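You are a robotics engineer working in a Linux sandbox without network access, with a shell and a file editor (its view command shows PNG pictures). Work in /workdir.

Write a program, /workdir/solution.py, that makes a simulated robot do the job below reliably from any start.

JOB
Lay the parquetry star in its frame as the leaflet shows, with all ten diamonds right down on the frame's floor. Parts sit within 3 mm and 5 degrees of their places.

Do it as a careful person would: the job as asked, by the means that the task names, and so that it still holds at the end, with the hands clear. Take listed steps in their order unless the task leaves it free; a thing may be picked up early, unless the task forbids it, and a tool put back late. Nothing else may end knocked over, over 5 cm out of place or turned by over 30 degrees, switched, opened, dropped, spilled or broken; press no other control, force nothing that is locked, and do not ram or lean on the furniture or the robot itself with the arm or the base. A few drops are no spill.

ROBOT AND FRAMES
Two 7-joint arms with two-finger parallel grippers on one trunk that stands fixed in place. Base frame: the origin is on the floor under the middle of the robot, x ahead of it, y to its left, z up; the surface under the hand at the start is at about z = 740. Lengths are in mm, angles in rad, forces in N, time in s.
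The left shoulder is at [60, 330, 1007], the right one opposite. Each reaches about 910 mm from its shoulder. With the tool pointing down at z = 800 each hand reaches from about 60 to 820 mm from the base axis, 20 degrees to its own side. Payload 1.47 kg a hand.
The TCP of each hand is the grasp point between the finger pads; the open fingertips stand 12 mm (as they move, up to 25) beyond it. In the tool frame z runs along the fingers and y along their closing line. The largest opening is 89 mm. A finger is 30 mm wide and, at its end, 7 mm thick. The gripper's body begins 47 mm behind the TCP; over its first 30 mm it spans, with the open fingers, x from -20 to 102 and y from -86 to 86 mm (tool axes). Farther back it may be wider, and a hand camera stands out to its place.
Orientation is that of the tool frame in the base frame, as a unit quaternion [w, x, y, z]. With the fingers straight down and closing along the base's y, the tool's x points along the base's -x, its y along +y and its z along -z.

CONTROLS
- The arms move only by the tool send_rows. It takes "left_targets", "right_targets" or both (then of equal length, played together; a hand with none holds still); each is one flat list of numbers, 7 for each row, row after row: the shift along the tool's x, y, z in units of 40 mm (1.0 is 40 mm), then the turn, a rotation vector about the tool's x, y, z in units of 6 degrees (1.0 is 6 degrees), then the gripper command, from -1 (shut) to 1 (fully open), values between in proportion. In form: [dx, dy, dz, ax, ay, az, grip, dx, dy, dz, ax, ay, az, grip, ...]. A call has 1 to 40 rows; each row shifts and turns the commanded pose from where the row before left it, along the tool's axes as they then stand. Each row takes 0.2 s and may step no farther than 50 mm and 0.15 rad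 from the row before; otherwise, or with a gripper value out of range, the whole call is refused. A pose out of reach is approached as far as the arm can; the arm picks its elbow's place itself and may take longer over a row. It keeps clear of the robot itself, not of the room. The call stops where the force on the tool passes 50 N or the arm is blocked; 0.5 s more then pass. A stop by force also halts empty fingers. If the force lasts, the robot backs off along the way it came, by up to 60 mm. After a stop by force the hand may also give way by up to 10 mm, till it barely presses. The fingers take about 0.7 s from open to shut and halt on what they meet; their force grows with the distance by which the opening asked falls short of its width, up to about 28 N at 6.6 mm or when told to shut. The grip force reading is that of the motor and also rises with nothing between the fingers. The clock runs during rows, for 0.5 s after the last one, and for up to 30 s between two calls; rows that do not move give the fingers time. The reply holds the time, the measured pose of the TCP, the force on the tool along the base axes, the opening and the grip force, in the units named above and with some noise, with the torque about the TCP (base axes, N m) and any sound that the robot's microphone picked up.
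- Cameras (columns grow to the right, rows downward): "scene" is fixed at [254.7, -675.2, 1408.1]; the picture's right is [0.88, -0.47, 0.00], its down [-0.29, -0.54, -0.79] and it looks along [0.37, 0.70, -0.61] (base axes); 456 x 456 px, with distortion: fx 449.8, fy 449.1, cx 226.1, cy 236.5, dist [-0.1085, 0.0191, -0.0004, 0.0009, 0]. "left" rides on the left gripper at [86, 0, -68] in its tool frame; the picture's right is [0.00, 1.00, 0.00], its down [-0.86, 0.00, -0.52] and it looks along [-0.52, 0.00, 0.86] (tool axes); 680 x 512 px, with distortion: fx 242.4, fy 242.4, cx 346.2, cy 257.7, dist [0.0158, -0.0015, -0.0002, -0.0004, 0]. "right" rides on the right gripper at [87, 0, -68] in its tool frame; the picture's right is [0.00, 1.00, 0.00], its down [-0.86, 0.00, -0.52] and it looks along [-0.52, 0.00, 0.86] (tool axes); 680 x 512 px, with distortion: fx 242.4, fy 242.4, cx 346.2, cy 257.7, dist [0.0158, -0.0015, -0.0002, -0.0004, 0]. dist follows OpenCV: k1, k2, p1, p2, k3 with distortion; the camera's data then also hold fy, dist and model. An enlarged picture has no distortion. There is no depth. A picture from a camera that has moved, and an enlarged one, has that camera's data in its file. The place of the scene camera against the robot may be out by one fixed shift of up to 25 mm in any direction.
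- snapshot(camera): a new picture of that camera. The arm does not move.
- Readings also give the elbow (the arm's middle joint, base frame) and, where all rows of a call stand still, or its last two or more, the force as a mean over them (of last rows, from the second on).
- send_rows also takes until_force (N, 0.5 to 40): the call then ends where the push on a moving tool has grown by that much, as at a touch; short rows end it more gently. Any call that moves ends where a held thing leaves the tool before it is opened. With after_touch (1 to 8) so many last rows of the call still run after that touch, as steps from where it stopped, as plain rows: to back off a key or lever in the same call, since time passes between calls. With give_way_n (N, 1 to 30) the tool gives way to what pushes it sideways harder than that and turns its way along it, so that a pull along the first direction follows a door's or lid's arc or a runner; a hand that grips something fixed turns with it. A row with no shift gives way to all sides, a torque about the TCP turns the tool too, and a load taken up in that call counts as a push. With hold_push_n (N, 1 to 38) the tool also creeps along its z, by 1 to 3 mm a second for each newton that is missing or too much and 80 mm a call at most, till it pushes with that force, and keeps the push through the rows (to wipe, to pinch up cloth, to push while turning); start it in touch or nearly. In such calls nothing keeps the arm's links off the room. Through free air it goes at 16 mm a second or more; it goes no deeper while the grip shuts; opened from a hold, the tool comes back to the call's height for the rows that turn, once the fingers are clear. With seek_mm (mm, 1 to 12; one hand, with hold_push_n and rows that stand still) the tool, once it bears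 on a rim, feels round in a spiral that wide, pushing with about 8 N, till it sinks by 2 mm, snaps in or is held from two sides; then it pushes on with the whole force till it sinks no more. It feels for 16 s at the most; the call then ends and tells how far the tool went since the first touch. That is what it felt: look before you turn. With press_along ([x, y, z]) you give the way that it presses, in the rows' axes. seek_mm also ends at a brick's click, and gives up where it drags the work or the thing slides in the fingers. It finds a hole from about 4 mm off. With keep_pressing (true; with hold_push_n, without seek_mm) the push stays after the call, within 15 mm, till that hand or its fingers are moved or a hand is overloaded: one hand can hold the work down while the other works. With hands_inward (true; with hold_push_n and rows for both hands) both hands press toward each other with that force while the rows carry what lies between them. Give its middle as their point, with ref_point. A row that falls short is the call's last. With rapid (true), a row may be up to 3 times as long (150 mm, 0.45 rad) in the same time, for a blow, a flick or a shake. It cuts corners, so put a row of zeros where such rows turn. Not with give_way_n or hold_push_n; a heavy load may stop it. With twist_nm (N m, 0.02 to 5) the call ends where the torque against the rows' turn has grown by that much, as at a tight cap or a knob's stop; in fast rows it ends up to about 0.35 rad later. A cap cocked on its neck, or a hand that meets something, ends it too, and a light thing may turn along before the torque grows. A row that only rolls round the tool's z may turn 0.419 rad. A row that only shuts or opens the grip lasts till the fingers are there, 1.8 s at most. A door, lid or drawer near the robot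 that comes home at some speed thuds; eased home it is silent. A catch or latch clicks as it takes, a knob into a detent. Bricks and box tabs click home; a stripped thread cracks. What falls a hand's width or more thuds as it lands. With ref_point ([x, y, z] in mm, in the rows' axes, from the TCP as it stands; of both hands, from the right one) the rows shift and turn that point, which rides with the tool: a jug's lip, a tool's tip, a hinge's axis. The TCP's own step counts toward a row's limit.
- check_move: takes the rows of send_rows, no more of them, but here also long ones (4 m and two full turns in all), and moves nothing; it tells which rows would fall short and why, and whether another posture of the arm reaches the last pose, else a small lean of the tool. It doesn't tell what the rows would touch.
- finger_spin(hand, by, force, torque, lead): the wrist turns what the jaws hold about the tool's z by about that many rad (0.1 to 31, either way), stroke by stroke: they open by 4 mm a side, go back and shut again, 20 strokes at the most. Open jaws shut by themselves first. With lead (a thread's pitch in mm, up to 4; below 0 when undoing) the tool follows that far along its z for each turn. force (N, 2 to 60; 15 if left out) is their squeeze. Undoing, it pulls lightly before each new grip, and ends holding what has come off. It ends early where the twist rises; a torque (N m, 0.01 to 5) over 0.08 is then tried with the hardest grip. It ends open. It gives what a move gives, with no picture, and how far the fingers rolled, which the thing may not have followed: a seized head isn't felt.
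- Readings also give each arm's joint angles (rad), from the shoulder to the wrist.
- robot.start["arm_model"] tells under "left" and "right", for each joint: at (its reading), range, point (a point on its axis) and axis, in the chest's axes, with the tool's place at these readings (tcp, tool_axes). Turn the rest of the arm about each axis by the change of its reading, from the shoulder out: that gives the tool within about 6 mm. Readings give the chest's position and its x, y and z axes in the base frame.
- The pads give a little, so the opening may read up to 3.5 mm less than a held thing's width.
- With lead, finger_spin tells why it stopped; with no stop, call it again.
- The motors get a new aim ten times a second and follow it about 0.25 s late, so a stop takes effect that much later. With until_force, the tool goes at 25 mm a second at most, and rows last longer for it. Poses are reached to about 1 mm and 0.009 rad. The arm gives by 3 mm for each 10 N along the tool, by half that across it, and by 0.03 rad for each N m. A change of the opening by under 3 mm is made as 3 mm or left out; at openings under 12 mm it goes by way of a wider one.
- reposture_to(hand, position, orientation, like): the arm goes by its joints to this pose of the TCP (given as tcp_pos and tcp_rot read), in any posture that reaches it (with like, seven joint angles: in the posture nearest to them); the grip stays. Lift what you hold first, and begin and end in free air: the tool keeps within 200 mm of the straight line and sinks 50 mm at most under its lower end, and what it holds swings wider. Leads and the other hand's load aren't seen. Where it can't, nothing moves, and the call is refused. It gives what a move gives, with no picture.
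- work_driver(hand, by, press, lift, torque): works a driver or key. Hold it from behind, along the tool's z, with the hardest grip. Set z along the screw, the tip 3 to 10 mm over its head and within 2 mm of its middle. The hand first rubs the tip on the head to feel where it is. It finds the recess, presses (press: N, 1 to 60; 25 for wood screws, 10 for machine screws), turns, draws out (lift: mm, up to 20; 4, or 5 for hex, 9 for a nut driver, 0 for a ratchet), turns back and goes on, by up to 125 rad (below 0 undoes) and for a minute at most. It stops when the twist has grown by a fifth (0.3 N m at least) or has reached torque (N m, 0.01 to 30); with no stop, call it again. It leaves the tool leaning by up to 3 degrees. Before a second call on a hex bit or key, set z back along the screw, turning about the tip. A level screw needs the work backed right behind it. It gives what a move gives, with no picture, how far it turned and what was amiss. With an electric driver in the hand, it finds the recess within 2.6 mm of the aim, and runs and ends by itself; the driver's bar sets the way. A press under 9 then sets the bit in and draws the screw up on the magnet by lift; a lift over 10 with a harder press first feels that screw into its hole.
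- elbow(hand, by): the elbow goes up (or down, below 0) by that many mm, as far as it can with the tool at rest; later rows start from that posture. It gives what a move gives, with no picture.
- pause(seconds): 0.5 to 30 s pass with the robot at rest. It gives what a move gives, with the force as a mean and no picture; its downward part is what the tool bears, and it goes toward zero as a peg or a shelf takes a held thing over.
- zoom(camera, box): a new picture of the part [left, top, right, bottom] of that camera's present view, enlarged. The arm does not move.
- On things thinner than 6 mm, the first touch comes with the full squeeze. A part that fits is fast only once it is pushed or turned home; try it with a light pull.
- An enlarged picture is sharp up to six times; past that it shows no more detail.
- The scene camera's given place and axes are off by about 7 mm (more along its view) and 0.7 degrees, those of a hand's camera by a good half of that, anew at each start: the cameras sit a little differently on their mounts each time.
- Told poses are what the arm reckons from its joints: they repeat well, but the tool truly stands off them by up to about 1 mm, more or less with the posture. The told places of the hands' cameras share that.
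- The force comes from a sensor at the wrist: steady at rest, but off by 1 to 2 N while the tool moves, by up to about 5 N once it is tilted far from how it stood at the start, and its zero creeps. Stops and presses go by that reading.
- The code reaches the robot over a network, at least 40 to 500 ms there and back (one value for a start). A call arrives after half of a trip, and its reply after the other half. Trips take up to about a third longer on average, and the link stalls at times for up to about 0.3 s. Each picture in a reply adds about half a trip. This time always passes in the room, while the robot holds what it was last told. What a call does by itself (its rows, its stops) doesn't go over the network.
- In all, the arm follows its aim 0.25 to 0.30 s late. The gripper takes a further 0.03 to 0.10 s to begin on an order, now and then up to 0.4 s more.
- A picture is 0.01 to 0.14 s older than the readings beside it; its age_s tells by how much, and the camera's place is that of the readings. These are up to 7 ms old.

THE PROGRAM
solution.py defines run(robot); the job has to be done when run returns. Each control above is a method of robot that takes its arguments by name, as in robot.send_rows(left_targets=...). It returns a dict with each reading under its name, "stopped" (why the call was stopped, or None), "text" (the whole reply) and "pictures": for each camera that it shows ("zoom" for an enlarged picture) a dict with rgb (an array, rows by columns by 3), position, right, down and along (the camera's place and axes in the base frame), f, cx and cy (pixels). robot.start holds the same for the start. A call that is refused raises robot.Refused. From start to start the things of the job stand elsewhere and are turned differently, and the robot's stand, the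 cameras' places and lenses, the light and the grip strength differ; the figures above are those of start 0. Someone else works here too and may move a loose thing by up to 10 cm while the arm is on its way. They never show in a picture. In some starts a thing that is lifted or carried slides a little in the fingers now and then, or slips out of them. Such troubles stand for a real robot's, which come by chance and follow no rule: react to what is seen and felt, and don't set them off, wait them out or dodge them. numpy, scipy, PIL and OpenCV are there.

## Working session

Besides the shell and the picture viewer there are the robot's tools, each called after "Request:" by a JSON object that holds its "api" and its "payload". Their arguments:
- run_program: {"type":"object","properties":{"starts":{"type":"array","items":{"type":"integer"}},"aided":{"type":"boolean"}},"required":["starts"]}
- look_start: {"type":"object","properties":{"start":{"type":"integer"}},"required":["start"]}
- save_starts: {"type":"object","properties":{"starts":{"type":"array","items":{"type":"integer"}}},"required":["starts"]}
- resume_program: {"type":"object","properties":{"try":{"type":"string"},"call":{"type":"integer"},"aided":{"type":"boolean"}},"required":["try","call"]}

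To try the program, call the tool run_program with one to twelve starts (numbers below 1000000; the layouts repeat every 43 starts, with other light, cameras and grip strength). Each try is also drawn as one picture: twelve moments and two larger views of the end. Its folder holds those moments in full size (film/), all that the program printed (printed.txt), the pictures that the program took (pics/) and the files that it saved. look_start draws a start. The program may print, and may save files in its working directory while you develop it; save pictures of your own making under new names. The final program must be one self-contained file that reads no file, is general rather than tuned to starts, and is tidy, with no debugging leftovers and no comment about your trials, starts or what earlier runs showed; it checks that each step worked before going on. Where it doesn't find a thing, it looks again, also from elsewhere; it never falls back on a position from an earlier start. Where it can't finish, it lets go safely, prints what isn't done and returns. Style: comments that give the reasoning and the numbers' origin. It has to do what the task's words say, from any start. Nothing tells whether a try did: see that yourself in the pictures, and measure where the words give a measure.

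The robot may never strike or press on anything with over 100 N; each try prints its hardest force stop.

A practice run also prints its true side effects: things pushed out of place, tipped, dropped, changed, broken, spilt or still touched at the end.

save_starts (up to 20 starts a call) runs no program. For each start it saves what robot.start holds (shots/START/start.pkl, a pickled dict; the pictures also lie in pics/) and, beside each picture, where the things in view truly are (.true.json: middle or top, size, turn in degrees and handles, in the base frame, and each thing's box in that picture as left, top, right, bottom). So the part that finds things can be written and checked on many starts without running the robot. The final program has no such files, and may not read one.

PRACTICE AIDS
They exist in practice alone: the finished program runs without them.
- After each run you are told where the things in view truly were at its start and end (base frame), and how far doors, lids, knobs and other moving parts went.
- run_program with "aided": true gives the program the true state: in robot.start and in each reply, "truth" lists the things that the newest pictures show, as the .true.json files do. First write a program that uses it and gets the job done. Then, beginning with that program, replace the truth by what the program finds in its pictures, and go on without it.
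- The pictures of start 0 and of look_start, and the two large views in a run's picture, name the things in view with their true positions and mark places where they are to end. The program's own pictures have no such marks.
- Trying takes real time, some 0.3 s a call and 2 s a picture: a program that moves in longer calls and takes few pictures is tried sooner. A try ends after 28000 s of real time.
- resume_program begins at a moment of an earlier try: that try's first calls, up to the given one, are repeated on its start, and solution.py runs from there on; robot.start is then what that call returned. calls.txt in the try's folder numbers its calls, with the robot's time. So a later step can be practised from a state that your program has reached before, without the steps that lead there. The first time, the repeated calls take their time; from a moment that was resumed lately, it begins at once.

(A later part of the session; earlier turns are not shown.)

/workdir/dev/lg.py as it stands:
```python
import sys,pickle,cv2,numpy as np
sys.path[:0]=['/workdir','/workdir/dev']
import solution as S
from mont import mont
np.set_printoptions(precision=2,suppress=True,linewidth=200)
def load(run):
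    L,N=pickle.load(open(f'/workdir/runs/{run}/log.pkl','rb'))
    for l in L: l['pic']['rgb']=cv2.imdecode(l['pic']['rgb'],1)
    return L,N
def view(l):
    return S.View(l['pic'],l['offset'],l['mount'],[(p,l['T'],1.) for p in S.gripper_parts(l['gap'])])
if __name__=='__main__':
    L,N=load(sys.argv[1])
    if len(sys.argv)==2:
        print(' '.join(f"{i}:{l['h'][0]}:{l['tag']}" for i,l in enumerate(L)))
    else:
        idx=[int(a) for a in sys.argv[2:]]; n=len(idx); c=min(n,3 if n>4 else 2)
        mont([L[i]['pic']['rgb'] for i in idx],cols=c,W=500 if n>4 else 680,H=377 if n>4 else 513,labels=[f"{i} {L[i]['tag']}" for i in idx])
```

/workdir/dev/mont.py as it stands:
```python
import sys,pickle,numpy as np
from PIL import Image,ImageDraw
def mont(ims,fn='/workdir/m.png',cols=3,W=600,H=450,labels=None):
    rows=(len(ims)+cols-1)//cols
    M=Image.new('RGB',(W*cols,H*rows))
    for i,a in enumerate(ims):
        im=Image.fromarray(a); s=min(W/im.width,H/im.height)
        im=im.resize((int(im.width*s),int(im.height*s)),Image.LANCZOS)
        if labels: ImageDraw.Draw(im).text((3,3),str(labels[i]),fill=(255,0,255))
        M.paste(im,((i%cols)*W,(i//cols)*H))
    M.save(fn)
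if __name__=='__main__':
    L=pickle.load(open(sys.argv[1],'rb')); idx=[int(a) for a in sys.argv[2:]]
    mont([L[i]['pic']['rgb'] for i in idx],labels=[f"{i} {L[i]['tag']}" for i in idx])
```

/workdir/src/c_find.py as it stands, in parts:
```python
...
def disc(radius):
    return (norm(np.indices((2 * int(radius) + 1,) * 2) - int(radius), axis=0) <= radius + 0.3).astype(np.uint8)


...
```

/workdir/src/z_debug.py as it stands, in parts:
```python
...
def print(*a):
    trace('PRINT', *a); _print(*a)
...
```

Request:
{"api": "resume_program", "payload": {"try": "014_start2", "call": 202, "aided": true}}

```text
start 2: the program ran to its end; ended at 1603 s after 504 calls; force stops 0; side effects: none; picture: runs/018_start2/film.png
truly, at the start (base frame, mm): broad diamond middle [473.0, 123.0, 750.0], turned -83.0 degrees; broad diamond middle [424.0, 231.0, 750.0], turned -121.0 degrees; broad diamond middle [581.0, 147.0, 750.0], turned -105.0 degrees; broad diamond middle [712.0, 133.0, 750.0], turned -100.0 degrees; broad diamond middle [683.0, 259.0, 750.0], turned -114.0 degrees; slim diamond middle [495.0, -235.0, 750.0], turned -83.0 degrees; slim diamond middle [502.0, -320.0, 750.0], turned -108.0 degrees; slim diamond middle [625.0, -278.0, 750.0], turned -86.0 degrees; slim diamond middle [685.0, -224.0, 750.0], turned -104.0 degrees; slim diamond middle [682.0, -369.0, 750.0], turned -102.0 degrees; brass finial middle [488.0, 490.0, 895.0], turned -180.0 degrees; top rail middle [600.0, 490.0, 868.0], turned 180.0 degrees; ten-sided frame middle [585.0, -50.0, 752.0], turned -90.0 degrees; spindle middle [534.0, 490.0, 816.0], turned -180.0 degrees; spindle middle [578.0, 490.0, 816.0], turned 180.0 degrees; spindle middle [622.0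, 490.0, 816.0], turned 180.0 degrees
truly, at the end (base frame, mm): broad diamond middle [618.0, -26.0, 761.0], turned -54.0 degrees; broad diamond middle [618.0, -74.0, 761.0], turned -126.0 degrees; broad diamond middle [573.0, -11.0, 761.0], turned -162.0 degrees; broad diamond middle [573.0, -89.0, 761.0], turned -18.0 degrees; broad diamond middle [546.0, -50.0, 761.0], turned -90.0 degrees; slim diamond middle [711.0, -4.0, 752.0], turned -180.0 degrees; slim diamond middle [607.0, 12.0, 761.0], turned -108.0 degrees; slim diamond middle [651.0, -49.0, 761.0], turned 0.0 degrees; slim diamond middle [533.0, -11.0, 761.0], turned 144.0 degrees; slim diamond middle [532.0, -88.0, 761.0], turned -145.0 degrees; brass finial middle [488.0, 490.0, 895.0], turned -180.0 degrees; spindle middle [534.0, 490.0, 816.0], turned -180.0 degrees; drawer front middle [535.0, -465.0, 808.0], turned 0.0 degrees; top rail middle [600.0, 490.0, 868.0], turned 180.0 degrees; spindle middle [578.0, 490.0, 816.0], turned 180.0 degrees; divider middle [595.0, -465.0, 800.0], turned 0.0 degrees
Trying again: a slim diamond is not where it was seen
Trying again: a slim diamond is not where it was seen
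Trying again: a slim diamond is not where it was seen
Trying again: a slim diamond is not where it was seen
Trying again: a slim diamond is not where it was seen
Trying again: a slim diamond is not where it was seen
Trying again: a slim diamond is not where it was seen
Trying again: a slim diamond is not where it was seen
Trying again: a slim diamond is not where it was seen
Trying again: no slim diamond can be taken
Trying again: no slim diamond can be taken
Trying again: no slim diamond can be taken
Trying again: no slim diamond can be taken
Trying again: no slim diamond can be taken
Trying again: no slim diamond can be taken
Trying again: no slim diamond can be taken
Trying again: no slim diamond can be taken
Trying again: no slim diamond can be taken
Trying again: the left arm did not get where it was sent (out of reach)
Trying again: no slim diamond can be taken
Trying again: no slim diamond can be taken
Trying again: no slim diamond can be taken
Trying again: no slim diamond can be taken
Trying again: no slim diamond can be taken
Not done: no diamond lies true in places [10].
```

```bash
cd /workdir && grep -v "confirm\| way \| inspect \| frame \| loose " runs/018_start2/trace.txt | cut -c1-170 | head -70; grep -B3 -m3 "not where" runs/018_start2/trace.txt | cut -c1-200; python dev/lg.py 018_start2 | cut -c1-900
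```

```text
c10 p3 fetch 5 left 25.82 [668.8 -27.1 805.1 65.9 -0.0 1.9] 88.15
c12 p4 PRINT Trying again: a slim diamond is not where it was seen
c17 p6 fetch 5 left 24.98 [669.1 -27.3 804.7 65.8 -0.3 1.0] 89.03
c19 p7 PRINT Trying again: a slim diamond is not where it was seen
c25 p9 fetch 5 right 31.33 [669.4 -27.1 805.1 -114.6 0.0 -0.0] 90.00
c27 p10 PRINT Trying again: a slim diamond is not where it was seen
c33 p12 fetch 5 left 36.14 [669.2 -27.3 804.9 65.5 -0.2 0.0] 89.97
c35 p13 PRINT Trying again: a slim diamond is not where it was seen
c41 p15 fetch 5 right 40.10 [669.1 -27.0 804.8 -114.2 0.0 -1.2] 88.76
c43 p16 PRINT Trying again: a slim diamond is not where it was seen
c49 p18 fetch 5 left 56.32 [674.4 -14.4 802.5 65.1 24.0 2.6] 87.65
c50 p18 TEXT time_s: 513.0 left_tcp_pos: [666.0, -6.0, 1010.3] left_tcp_rot: [-0.16, -0.526, 0.825, -0.128] left_force: [0.0, 0.6, 0.3] left_moment: [-0.06, 0.01, 0.05] l
c51 p18 OFF [-8.6 8.8 133.4 -0.6 -0.5 0.2]
c53 p19 PRINT Trying again: a slim diamond is not where it was seen
c58 p21 slide left 35.96 [660.3 -23.1 799.2 95.4 -0.0 0.0] [660.3 1.9 799.2 95.4 -0.0 0.0]
c62 p22 OFF [-0.0 0.1 3.1 0.0 -0.1 0.2]
c73 p25 fetch 5 left 29.96 [673.2 -10.8 805.8 61.7 6.0 0.1] 89.95
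c75 p26 PRINT Trying again: a slim diamond is not where it was seen
c81 p28 fetch 5 left 37.95 [673.2 -10.8 805.6 61.6 6.0 0.1] 89.94
c83 p29 PRINT Trying again: a slim diamond is not where it was seen
c91 p31 fetch 5 right 33.89 [672.8 -11.8 804.7 -118.5 -0.8 0.4] 89.64
c93 p31 OFF [-0.3 -0.1 3.4 -0.3 0.1 0.2]
c95 p32 PRINT Trying again: a slim diamond is not where it was seen
c100 p34 slide right 36.25 [663.0 -8.3 799.2 -88.3 0.0 -0.0] [650.5 13.4 799.2 -88.3 0.0 -0.0]
c104 p35 OFF [-0.0 0.4 3.0 -0.1 0.2 -0.3]
c111 p36 lay 5 right 9.38 [626.0 -277.6 777.5 -158.3 0.0 -0.0] [650.0 -49.8 789.5 -71.7 0.0 0.0]
c117 p37 gripped 28.80 [-0.2 -0.6 0.4 -0.1 -0.1 0.0] 6.50
c120 p38 held [-1.3 0.2 0.5 -0.2 -1.1 0.3] 1.00 4
c120 p38 held [-1.2 0.2 0.1 -0.0 -0.1 0.2] 1.00 4
c127 p38 settled [-0.1 -0.4 -0.5 0.1 -0.1 0.1] [-0.1 0.1 -0.5]
c128 p38 down 5 False [-0.3 -0.1 6.0 0.1 -0.1 0.1] 6.73 [0.1 -0.2 -0.5]
c134 p38 press 5 True [0.0 0.0] -0.30
c138 p39 lay 6 right 8.47 [500.8 -320.5 779.2 -35.8 -0.0 0.1] [604.5 12.3 789.5 -35.7 0.0 -0.0]
c143 p40 gripped 28.80 [-0.9 0.4 0.2 0.1 -0.0 -0.3] 6.50
c146 p41 held [-0.1 -0.5 2.9 0.1 -0.8 0.2] 1.00 4
c146 p41 held [-0.1 -0.5 2.6 0.0 -0.1 0.3] 1.00 4
c151 p41 settled [0.3 -0.1 0.4 -0.1 -0.1 -0.2] [-0.3 0.4 -0.6]
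c152 p41 down 6 False [0.5 -0.5 4.2 -0.1 -0.1 -0.2] 4.37 [-0.3 0.3 -0.4]
c158 p41 press 6 True [0.0 0.0] -0.50
c162 p42 lay 7 right 11.21 [683.6 -223.8 778.6 -31.9 0.0 -0.2] [531.4 -11.8 789.5 -143.7 0.0 0.0]
c167 p43 gripped 28.80 [-1.3 -0.5 0.6 -0.4 -0.1 -0.1] 6.50
c170 p44 held [0.0 0.9 1.2 0.2 -1.0 -0.1] 1.00 4
c170 p44 held [0.3 0.9 0.3 0.0 -0.0 -0.1] 1.00 4
c177 p44 settled [-0.2 0.7 0.3 0.3 -0.1 -0.0] [-0.2 0.4 -0.5]
c178 p44 down 7 False [-0.2 0.2 6.1 0.3 -0.1 -0.0] 6.22 [-0.3 0.1 -0.5]
c184 p44 press 7 True [0.0 0.0] -0.20
c187 p45 coax 7 [533.3 -10.1 761.0] 0.01 [-1.8 -1.7 -0.4]
c191 p45 press 7 True [-1.0 -2.3] -0.20
c194 p45 press 7 True [0.0 0.0] -0.20
c198 p46 slide right 19.18 [683.3 -369.0 783.6 -102.3 0.0 -0.0] [695.8 -347.3 783.6 -102.3 0.0 -0.0]
c207 p48 lay 8 right 10.40 [694.3 -348.9 778.1 -30.3 0.0 -0.1] [531.8 -88.8 789.5 -71.7 0.0 0.0]
c212 p49 gripped 28.80 [-1.6 -0.0 0.2 -0.3 -0.0 0.1] 6.50
c215 p50 held [-0.4 0.1 0.5 0.3 -1.3 -0.4] 1.00 4
c215 p50 held [-0.4 0.1 0.0 0.0 -0.1 -0.3] 1.00 4
c219 p50 settled [-0.1 0.3 -1.2 0.0 -0.3 -0.0] [-0.2 0.4 -0.7]
c220 p50 down 8 False [-0.3 0.0 6.3 0.0 -0.3 -0.0] 6.97 [-0.2 0.4 -0.6]
c226 p50 press 8 True [0.0 0.0] -0.00
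c230 p51 slide right 14.82 [709.5 2.3 787.8 -89.8 10.0 -0.0] [687.0 41.3 787.8 -89.8 10.0 -0.0]
c231 p51 TEXT time_s: 845.0 left_tcp_pos: [338.9, 351.1, 1008.9] left_tcp_rot: [0.001, -0.258, 0.966, 0.0] left_force: [-0.5, 0.6, 0.5] left_moment: [-0.1, -0.07, 0.02] l
c232 p51 OFF [-51.7 -19.6 136.6 35.2 -3.8 -0.0]
c242 p53 slide left 25.17 [708.9 -19.3 788.1 90.8 10.0 0.0] [686.4 19.7 788.1 90.8 10.0 0.0]
c243 p53 TEXT time_s: 875.0 left_tcp_pos: [675.0, 11.4, 1008.9] left_tcp_rot: [-0.056, -0.677, 0.732, -0.054] left_force: [-0.4, 0.6, 0.3] left_moment: [-0.08, -0.05, 0.0
c244 p53 OFF [-33.7 31.2 145.1 -5.3 -1.1 0.2]
c253 p55 slide left 51.37 [720.2 -8.6 787.6 -0.5 -10.0 -0.0] [720.2 56.4 787.6 -0.5 -10.0 -0.0]
c262 p57 slide left 29.94 [718.8 -3.3 788.5 29.9 -10.0 0.0] [696.3 35.7 788.5 29.9 -10.0 0.0]
c263 p57 TEXT time_s: 914.2 left_tcp_pos: [692.5, 41.7, 999.8] left_tcp_rot: [0.033, -0.049, 0.998, 0.001] left_force: [-0.5, 0.7, 0.3] left_moment: [-0.1, -0.08, 0.01] l
c264 p57 OFF [-26.4 45.2 136.2 -24.4 6.2 0.1]
c275 p59 slide right 39.24 [718.4 -13.3 787.9 -30.6 -10.0 -0.0] [695.9 25.7 787.9 -30.6 -10.0 -0.0]
c276 p59 TEXT time_s: 941.0 left_tcp_pos: [339.5, 348.8, 1011.4] left_tcp_rot: [-0.001, -0.26, 0.966, 0.0] left_force: [-0.2, 0.6, 0.4] left_moment: [-0.08, -0.03, 0.02] 
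c277 p59 OFF [-25.8 -18.7 145.3 0.3 0.8 0.2]
c10 p3 fetch 5 left 25.82 [668.8 -27.1 805.1 65.9 -0.0 1.9] 88.15
c10 p3 way 1 15.11 96.30
c12 p4 confirm slim [670.4 -27.6 775.4] 88.69 1.00 2 0.93 1.00 True
c12 p4 PRINT Trying again: a slim diamond is not where it was seen
--
c17 p6 fetch 5 left 24.98 [669.1 -27.3 804.7 65.8 -0.3 1.0] 89.03
c17 p6 way 1 10.79 96.24
c19 p7 confirm slim [670.0 -27.9 775.0] 89.31 1.00 2 0.93 1.00 True
c19 p7 PRINT Trying again: a slim diamond is not where it was seen
--
c25 p9 fetch 5 right 31.33 [669.4 -27.1 805.1 -114.6 0.0 -0.0] 90.00
c25 p9 way 1 31.73 33.87
c27 p10 confirm slim [670.1 -27.0 775.9] 89.96 1.00 2 0.96 1.00 True
c27 p10 PRINT Trying again: a slim diamond is not where it was seen
0:r:survey_side 1:l:survey_side 2:l:inspect 3:l:inspect 4:l:look_again 5:l:inspect 6:l:inspect 7:l:look_again 8:l:inspect 9:l:inspect 10:r:look_again 11:r:inspect 12:r:inspect 13:l:look_again 14:l:inspect 15:l:inspect 16:r:look_again 17:r:inspect 18:r:inspect 19:l:look_again 20:l:inspect 21:l:inspect 22:l:look_again 23:l:<lambda> 24:l:inspect 25:l:inspect 26:l:look_again 27:l:inspect 28:l:inspect 29:l:look_again 30:l:inspect 31:l:inspect 32:r:look_again 33:r:inspect 34:r:inspect 35:r:look_again 36:r:<lambda> 37:r:look_again 38:r:lay 39:r:inspect 40:r:look_again 41:r:lay 42:r:inspect 43:r:look_again 44:r:lay 45:r:inspect 46:r:inspect 47:r:look_again 48:r:<lambda> 49:r:look_again 50:r:lay 51:r:inspect 52:r:look_again 53:r:<lambda> 54:l:look_again 55:l:<lambda> 56:l:look_again 57:l:<lambda> 58:l:look_again 59:l:<lambda> 60:r:look_again 61:r:<lambda> 62:r:inspect 63:r:inspect 64:r:inspect 65
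```

```bash
cd /workdir && sed -n '/^c228 /,/^c300 /p' runs/018_start2/trace.txt | grep -v "confirm\| inspect \| frame " | cut -c1-190 | head -50; cat > dev/room.py <<'EOF'
from lg import *
L,N=load(sys.argv[1]); free=N['free']; fu=cv2.morphologyEx((~free).astype(np.uint8),cv2.MORPH_OPEN,S.disc(6))
im=np.dstack([free*120+N['bare']*100,free*120+N['bare']*100,fu*255]).astype(np.uint8)[::-1,::-1]
ims=[cv2.cvtColor(im,cv2.COLOR_BGR2RGB)]+[L[int(a)]['pic']['rgb'] for a in sys.argv[2:]]
mont(ims,cols=2,W=651,H=451)
EOF
cd dev; python room.py 018_start2 52 53 62
```

```text
(no output)
```

View /workdir/m.png

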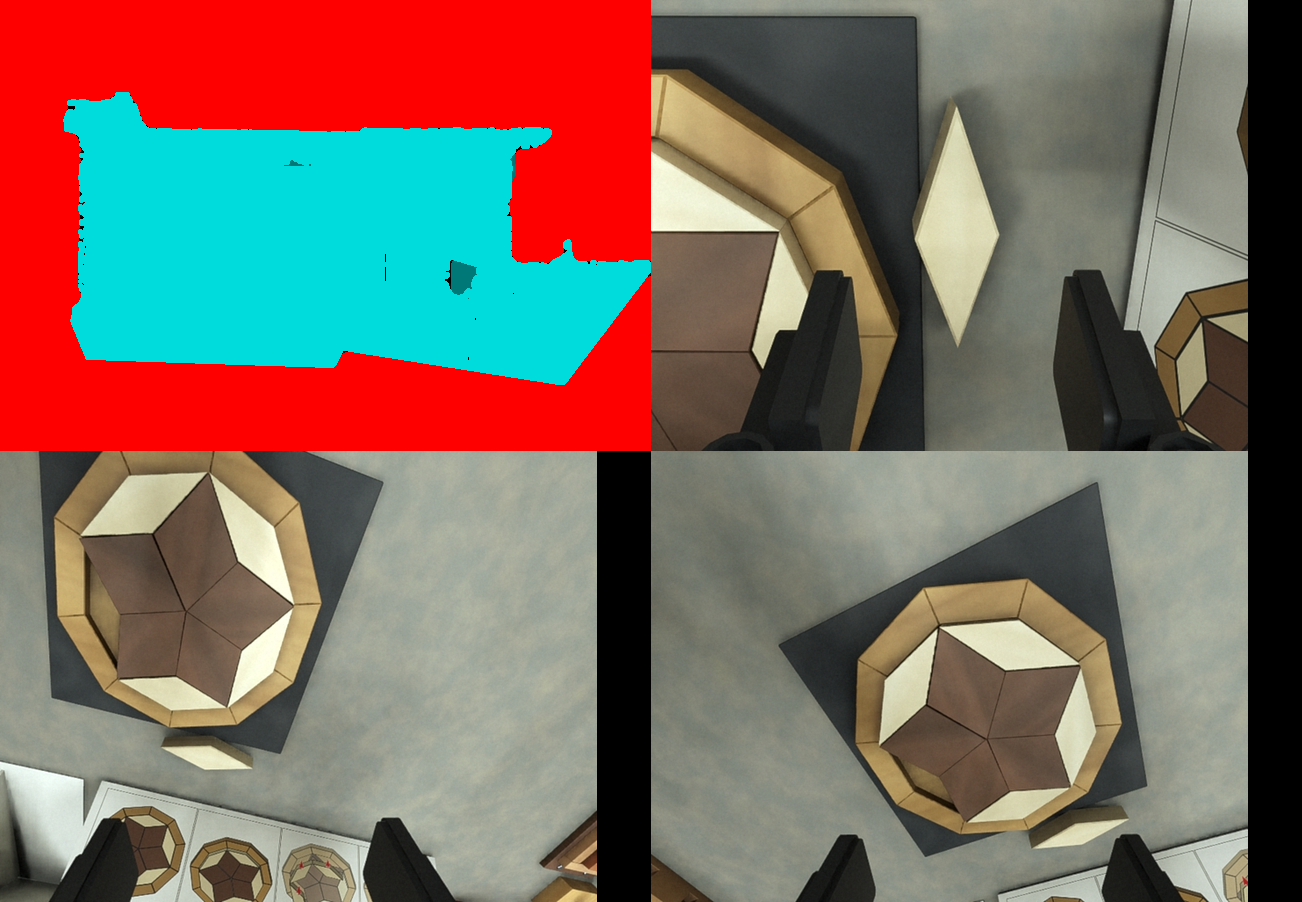

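```bash
cd /workdir && sed -n '/^c230 /,/^c277 /p' runs/018_start2/trace.txt | grep -v "confirm\| inspect \| frame " | cut -c1-150 | head -30; grep -B8 "did not get where" runs/018_start2/trace.txt | grep -v confirm | cut -c1-150; grep -h "OFF" runs/01[48]*/trace.txt | awk '{print $1,$4,$5,$6,$7,$8,$9}' | tr '\n' ';'
```

```text
c230 p51 slide right 14.82 [709.5 2.3 787.8 -89.8 10.0 -0.0] [687.0 41.3 787.8 -89.8 10.0 -0.0]
c230 p51 way top
c231 p51 TEXT time_s: 845.0 left_tcp_pos: [338.9, 351.1, 1008.9] left_tcp_rot: [0.001, -0.258, 0.966, 0.0] left_force: [-0.5, 0.6, 0.5] left_moment: [
c232 p51 OFF [-51.7 -19.6 136.6 35.2 -3.8 -0.0]
c238 p52 way 4 22.33 15.44
c240 p53 loose ((slim [709.0 -9.0 751.0] 0))
c242 p53 slide left 25.17 [708.9 -19.3 788.1 90.8 10.0 0.0] [686.4 19.7 788.1 90.8 10.0 0.0]
c242 p53 way top
c243 p53 TEXT time_s: 875.0 left_tcp_pos: [675.0, 11.4, 1008.9] left_tcp_rot: [-0.056, -0.677, 0.732, -0.054] left_force: [-0.4, 0.6, 0.3] left_moment
c244 p53 OFF [-33.7 31.2 145.1 -5.3 -1.1 0.2]
c250 p54 way 4 21.24 15.46
c252 p55 loose ((slim [710.0 -9.0 751.0] 0))
c253 p55 slide left 51.37 [720.2 -8.6 787.6 -0.5 -10.0 -0.0] [720.2 56.4 787.6 -0.5 -10.0 -0.0]
c253 p55 way 1 13.15 16.05
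c259 p56 way 1 17.00 15.45
c261 p57 loose ((slim [710.0 -9.0 752.0] 0))
c262 p57 slide left 29.94 [718.8 -3.3 788.5 29.9 -10.0 0.0] [696.3 35.7 788.5 29.9 -10.0 0.0]
c262 p57 way top
c263 p57 TEXT time_s: 914.2 left_tcp_pos: [692.5, 41.7, 999.8] left_tcp_rot: [0.033, -0.049, 0.998, 0.001] left_force: [-0.5, 0.7, 0.3] left_moment: [
c264 p57 OFF [-26.4 45.2 136.2 -24.4 6.2 0.1]
c270 p58 way 1 20.57 15.46
c272 p59 loose ((slim [709.0 -8.0 751.0] 0))
c275 p59 slide right 39.24 [718.4 -13.3 787.9 -30.6 -10.0 -0.0] [695.9 25.7 787.9 -30.6 -10.0 -0.0]
c275 p59 way top
c276 p59 TEXT time_s: 941.0 left_tcp_pos: [339.5, 348.8, 1011.4] left_tcp_rot: [-0.001, -0.26, 0.966, 0.0] left_force: [-0.2, 0.6, 0.4] left_moment: [
c277 p59 OFF [-25.8 -18.7 145.3 0.3 0.8 0.2]
c381 p89 way top
c382 p89 TEXT time_s: 1301.1 left_tcp_pos: [676.0, 16.7, 1009.0] left_tcp_rot: [-0.056, -0.676, 0.733, -0.051] left_force: [-0.3, 0.7, 0.3] left_momen
c383 p89 OFF [-34.3 33.6 145.8 -5.5 -1.4 0.0]
c389 p90 way top
c390 p90 TEXT time_s: 1319.1 left_tcp_pos: [708.5, 49.2, 978.8] left_tcp_rot: [0.063, 0.707, -0.701, 0.064] left_force: [-0.6, 0.6, 0.3] left_moment: 
c391 p90 OFF [37.0 -10.1 17.7 98.9 10.1 -0.1]
c392 p90 TEXT time_s: 1321.3 left_tcp_pos: [703.3, 50.6, 976.0] left_tcp_rot: [-0.059, -0.662, 0.745, -0.055] left_force: [-0.1, 0.4, 0.4] left_moment
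c392 p90 PRINT Trying again: the left arm did not get where it was sent (out of reach)
c54 [-0.5 -0.5 -3.8 0.1 -0.0 -0.0];c202 [-0.7 2.7 -3.8 0.1 -0.1 0.1];c214 [-1.0 1.9 -4.2 -0.0 0.2 -0.5];c228 [-1.8 1.3 -3.5 -0.2 -0.4 -0.6];c242 [-1.3 1.6 -3.9 0.0 0.0 0.0];c313 [0.1 0.0 -4.1 -0.0 0.1 -0.1];c350 [0.2 0.4 -3.8 -0.1 0.1 -0.1];c7 [-0.0 1.3 -2.8 0.0 0.3 -0.1];c56 [-1.0 -0.6 -3.8 -0.0 -0.0 0.2];c115 [-1.8 0.4 -2.1 0.4 0.1 -0.3];c137 [-0.3 0.9 -4.0 -0.0 -0.0 -0.2];c166 [-1.5 0.6 -3.9 0.0 -0.2 0.1];c173 [-1.6 0.8 -1.9 0.3 -0.3 0.3];c180 [-2.4 1.1 -0.6 0.0 -0.2 0.0];c217 [0.9 -0.6 4.2 0.2 0.4 -0.2];c223 [-0.2 -1.0 3.8 0.4 -0.2 0.7];c7 [1.6 1.3 1.9 0.4 -0.1 0.1];c46 [-0.3 -0.7 -2.6 -0.3 -0.3 -0.1];c148 [-1.5 1.8 -4.0 0.0 0.0 0.0];c156 [-38.6 -45.0 150.1 -8.0 1.0 -0.1];c179 [-1.0 0.6 -2.6 0.0 -0.0 -0.2];c193 [-0.7 1.4 -3.4 0.1 -0.2 0.2];c265 [-1.6 2.5 -0.2 0.1 -0.2 0.4];c327 [-0.6 -1.0 -3.0 -0.0 0.1 0.1];c360 [-0.6 -0.7 -3.9 -0.0 -0.1 0.2];c368 [-9.9 20.7 146.6 1.0 -0.3 -0.2];c458 [-0.9 -0.7 -2.9 0.0 0.0 -0.1];c472 [0.0 -0.2 -2.8 0.0 0.0 -0.2];c486 [-0.4 1.1 -2.8 -0.0 -0.0 -0.2];c500 [-0.6 0.3 -3.0 -0.0 -0.2 -0.0];c541 [-4.2 -2.9 -2.0 0.5 0.1 0.2];c86 [0.2 -2.4 1.0 -0.2 -0.1 0.3];c159 [-0.8 1.5 -4.3 0.0 0.1 -0.6];c171 [-0.6 1.2 -4.8 -0.0 0.1 -0.5];c271 [-1.6 2.1 0.3 0.1 0.2 0.1];c294 [-0.5 -0.6 -4.7 0.0 0.0 0.0];c299 [-0.3 1.0 -3.1 0.0 0.0 0.0];c313 [-0.1 0.1 -3.7 0.0 0.0 0.0];c318 [-1.3 1.4 -4.0 0.0 0.0 0.0];c332 [-0.1 -0.4 -4.0 0.1 0.2 0.0];c337 [-1.8 1.1 -3.4 0.0 0.0 0.0];c351 [-0.9 -0.2 -4.7 0.0 -0.4 -0.3];c356 [-2.1 0.9 -4.0 0.0 0.0 0.0];c44 [-1.1 -0.1 -2.3 -0.0 -0.0 -0.3];c142 [-0.7 2.5 -3.4 0.1 -0.1 0.1];c154 [-1.0 1.9 -3.8 0.0 0.0 0.0];c166 [-1.0 1.6 -4.0 0.0 0.0 0.0];c178 [-1.1 1.4 -4.5 0.0 0.3 -0.5];c190 [-1.2 1.8 -4.0 0.0 0.0 0.0];c219 [-0.4 0.6 -4.2 0.0 -0.3 -0.2];c231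 [-1.6 0.7 -4.1 0.0 0.0 0.0];c408 [-1.2 -0.6 -3.0 -0.0 0.1 -0.1];c417 [-17.3 -6.8 156.0 -0.7 -0.2 0.2];c425 [-2.3 -0.5 1.6 0.5 0.1 0.1];c473 [-0.4 -1.7 -3.5 -0.1 -0.2 0.2];c504 [-0.2 -0.7 -2.6 0.1 -0.1 0.0];c509 [-1.6 0.5 -2.9 0.1 -0.2 0.1];c516 [-3.3 1.8 -1.6 -0.0 -0.6 -0.1];c50 [-1.6 -2.1 -1.2 -0.3 -0.1 -0.2];c66 [-0.4 1.0 -4.0 0.0 0.0 0.0];c78 [-0.3 1.0 -3.9 0.0 0.0 0.0];c92 [-0.1 0.0 -4.0 0.2 0.0 -0.2];c97 [27.0 -25.3 -54.7 68.7 7.4 0.1];c108 [0.3 0.9 -3.6 0.1 -0.2 -0.0];c113 [27.7 -26.6 -55.0 68.7 7.6 0.3];c195 [0.0 0.1 -3.1 0.0 0.0 -0.1];c239 [0.7 1.4 -4.0 0.0 -0.1 -0.1];c244 [27.3 -26.9 -54.8 68.9 7.5 0.4];c282 [-0.7 0.7 -3.7 0.0 0.0 0.0];c381 [-1.4 0.8 -4.0 0.1 0.1 0.1];c409 [-0.9 0.3 -3.6 0.0 0.0 0.0];c427 [0.0 -0.9 -3.7 0.0 -0.1 0.1];c456 [-1.4 -0.6 -4.0 0.0 0.0 0.0];c461 [-1.7 0.1 -4.0 -0.1 0.1 0.5];c475 [-1.7 -0.8 -3.4 0.0 0.1 0.6];c480 [-1.5 0.4 -3.0 0.0 0.0 0.0];c494 [-1.1 -0.2 -3.8 -0.0 0.1 0.5];c499 [-1.8 -0.2 -3.4 0.0 0.5 0.3];c513 [-1.2 -0.6 -3.9 0.0 0.0 0.0];c518 [-2.0 0.4 -3.7 0.0 0.0 0.0];c51 [-8.6 8.8 133.4 -0.6 -0.5 0.2];c62 [-0.0 0.1 3.1 0.0 -0.1 0.2];c93 [-0.3 -0.1 3.4 -0.3 0.1 0.2];c104 [-0.0 0.4 3.0 -0.1 0.2 -0.3];c232 [-51.7 -19.6 136.6 35.2 -3.8 -0.0];c244 [-33.7 31.2 145.1 -5.3 -1.1 0.2];c264 [-26.4 45.2 136.2 -24.4 6.2 0.1];c277 [-25.8 -18.7 145.3 0.3 0.8 0.2];c300 [-29.5 -11.5 137.3 -4.2 -1.9 -0.1];c313 [-34.3 33.7 147.3 -5.4 -1.0 -0.0];c333 [-35.9 28.4 136.4 -25.7 6.5 0.4];c345 [-24.0 -19.9 146.9 0.1 0.6 -0.4];c383 [-34.3 33.6 145.8 -5.5 -1.4 0.0];c391 [37.0 -10.1 17.7 98.9 10.1 -0.1];c394 [24.5 3.7 13.1 49.4 8.5 0.3];c400 [-32.1 -32.0 146.3 5.4 -1.0 0.1];c420 [-54.8 13.8 135.5 6.0 6.0 -0.1];c439 [-31.4 -11.6 137.2 -4.2 -2.4 -0.3];c451 [-34.2 32.4 144.7 -5.7 -1.3 -0.1];c471 [-36.3 26.5 135.5 -26.7 6.7 0.1];c481 [-1.2 -2.8 0.5 0.3 -0.0 -0.1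];c485 [-24.7 -23.1 145.1 0.1 1.0 -0.1];c503 [-2.1 1.2 -1.2 -0.1 -0.2 -0.3];
```

```bash
cd /workdir && sed -n '/^c9[0-9] /p' runs/014_start7/trace.txt | grep -v "confirm\| inspect \| frame " | cut -c1-330; grep -B4 -A3 "did not close" runs/014_start[67]/trace.txt | grep -v "frame\|loose" | cut -c1-170 | head -24; python - <<'EOF'
import pickle,numpy as np
np.set_printoptions(precision=1,suppress=True)
for s in (6,7):
    L,N=pickle.load(open('/workdir/runs/014_start%d/log.pkl'%s,'rb'))
    for i in range(9,13): print(s,i,L[i]['tag'],L[i]['q'],[t['centre'][:2]+[t['yaw']] for t in L[i]['truth'] if 'broad' in t['name']])
EOF
```

```text
c92 p16 OFF [-0.1 0.0 -4.0 0.2 0.0 -0.2]
c94 p16 press 0 True [0.0 0.0 0.0] 0.07
c95 p16 way 1 -4.52 25.27
c96 p16 TEXT time_s: 176.1 left_tcp_pos: [655.2, -74.6, 861.0] left_tcp_rot: [-0.055, -0.501, 0.863, -0.033] left_force: [-0.2, 0.6, 0.5] left_moment: [-0.09, -0.05, 0.01] left_finger_gap: 88.8 left_grip_force: 0.1 left_joint angles: [0.525, 1.237, 0.14, 0.41, -0.005, 1.487, -1.517] left_elbow: [311.0, 176.0, 10
c97 p16 OFF [27.0 -25.3 -54.7 68.7 7.4 0.1]
c99 p17 way 1 19.31 31.06
runs/014_start6/trace.txt-c34 p8 lay 0 left 4.17 [523.9 342.7 776.2 131.7 0.2 -0.1] [667.2 25.8 785.4 108.2 0.0 0.0]
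runs/014_start6/trace.txt-c34 p8 way 1 249.65 31.48
runs/014_start6/trace.txt-c37 p9 confirm broad [523.7 343.6 750.4] 0.15 1.00 4 0.90 1.00 0.29
runs/014_start6/trace.txt-c41 p9 gripped 0.00 [-0.8 0.2 0.1 -0.0 -0.0 -0.3] 9.00
runs/014_start6/trace.txt:c42 p9 PRINT Trying again: the fingers did not close on the sides of the diamond
runs/014_start6/trace.txt-c44 p9 OFF [-1.1 -0.1 -2.3 -0.0 -0.0 -0.3]
runs/014_start6/trace.txt-c45 p9 way 1 223.97 52.05
runs/014_start6/trace.txt-c47 p10 confirm broad [713.8 231.4 750.2] 0.06 1.00 4 0.97 1.00 0.21
--
runs/014_start7/trace.txt-c30 p8 lay 0 right 0.90 [557.5 128.3 775.3 -24.6 -0.0 -0.0] [668.0 -74.7 785.4 -72.8 -0.0 -0.0]
runs/014_start7/trace.txt-c30 p8 way 1 40.86 19.76
runs/014_start7/trace.txt-c32 p9 confirm broad [558.5 126.2 750.1] 0.04 1.00 4 0.88 1.00 0.09
runs/014_start7/trace.txt-c36 p9 gripped 0.00 [-0.0 -0.0 0.3 -0.1 -0.0 0.1] 9.00
runs/014_start7/trace.txt:c37 p9 PRINT Trying again: the fingers did not close on the sides of the diamond
runs/014_start7/trace.txt-c38 p9 way 1 28.38 51.39
runs/014_start7/trace.txt-c40 p10 confirm broad [568.6 244.2 751.3] 0.04 1.00 4 0.93 1.00 1.30
runs/014_start7/trace.txt-c40 p10 confirm broad [662.3 152.9 751.0] 0.16 1.00 4 0.94 1.00 0.88
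6 9 look_again [523.2 342.6 849.4 131.6   0.2  -0.2] [[522.0, 244.0, -92.0], [525.0, 344.0, -102.0], [648.0, 330.0, -64.0], [715.0, 231.0, -91.0], [770.0, 341.0, -92.0]]
6 10 <lambda> [510.2 326.7 960.4  51.6  -0.1   0. ] [[522.0, 244.0, -92.0], [562.0, 296.0, -104.0], [648.0, 330.0, -64.0], [715.0, 231.0, -91.0], [770.0, 341.0, -92.0]]
6 11 look_again [646.8 328.  851.1 170.   -0.2   0.2] [[522.0, 244.0, -92.0], [562.0, 296.0, -104.0], [648.0, 330.0, -64.0], [715.0, 231.0, -91.0], [770.0, 341.0, -92.0]]
6 12 inspect [628.6  43.6 914.   48.7  -0.3  -0.1] [[522.0, 244.0, -92.0], [562.0, 296.0, -104.0], [636.0, 72.0, -143.0], [715.0, 231.0, -91.0], [770.0, 341.0, -92.0]]
7 9 look_again [557.2 128.6 849.3 -24.2  -0.3  -0.1] [[558.0, 127.0, -78.0], [569.0, 245.0, -104.0], [663.0, 154.0, -81.0], [770.0, 130.0, -99.0], [720.0, 255.0, -99.0]]
7 10 <lambda> [537.4 128.6 959.2  -7.7  -0.1  -0.2] [[478.0, 161.0, -72.0], [569.0, 245.0, -104.0], [663.0, 154.0, -81.0], [770.0, 130.0, -99.0], [720.0, 255.0, -99.0]]
7 11 look_again [566.3 243.3 850.3  21.   -7.9  -0. ] [[478.0, 161.0, -72.0], [569.0, 245.0, -104.0], [663.0, 154.0, -81.0], [770.0, 130.0, -99.0], [720.0, 255.0, -99.0]]
7 12 inspect [630.3 -55.2 915.   41.6   0.3   0. ] [[478.0, 161.0, -72.0], [666.0, -77.0, -115.0], [663.0, 154.0, -81.0], [770.0, 130.0, -99.0], [720.0, 255.0, -99.0]]
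```

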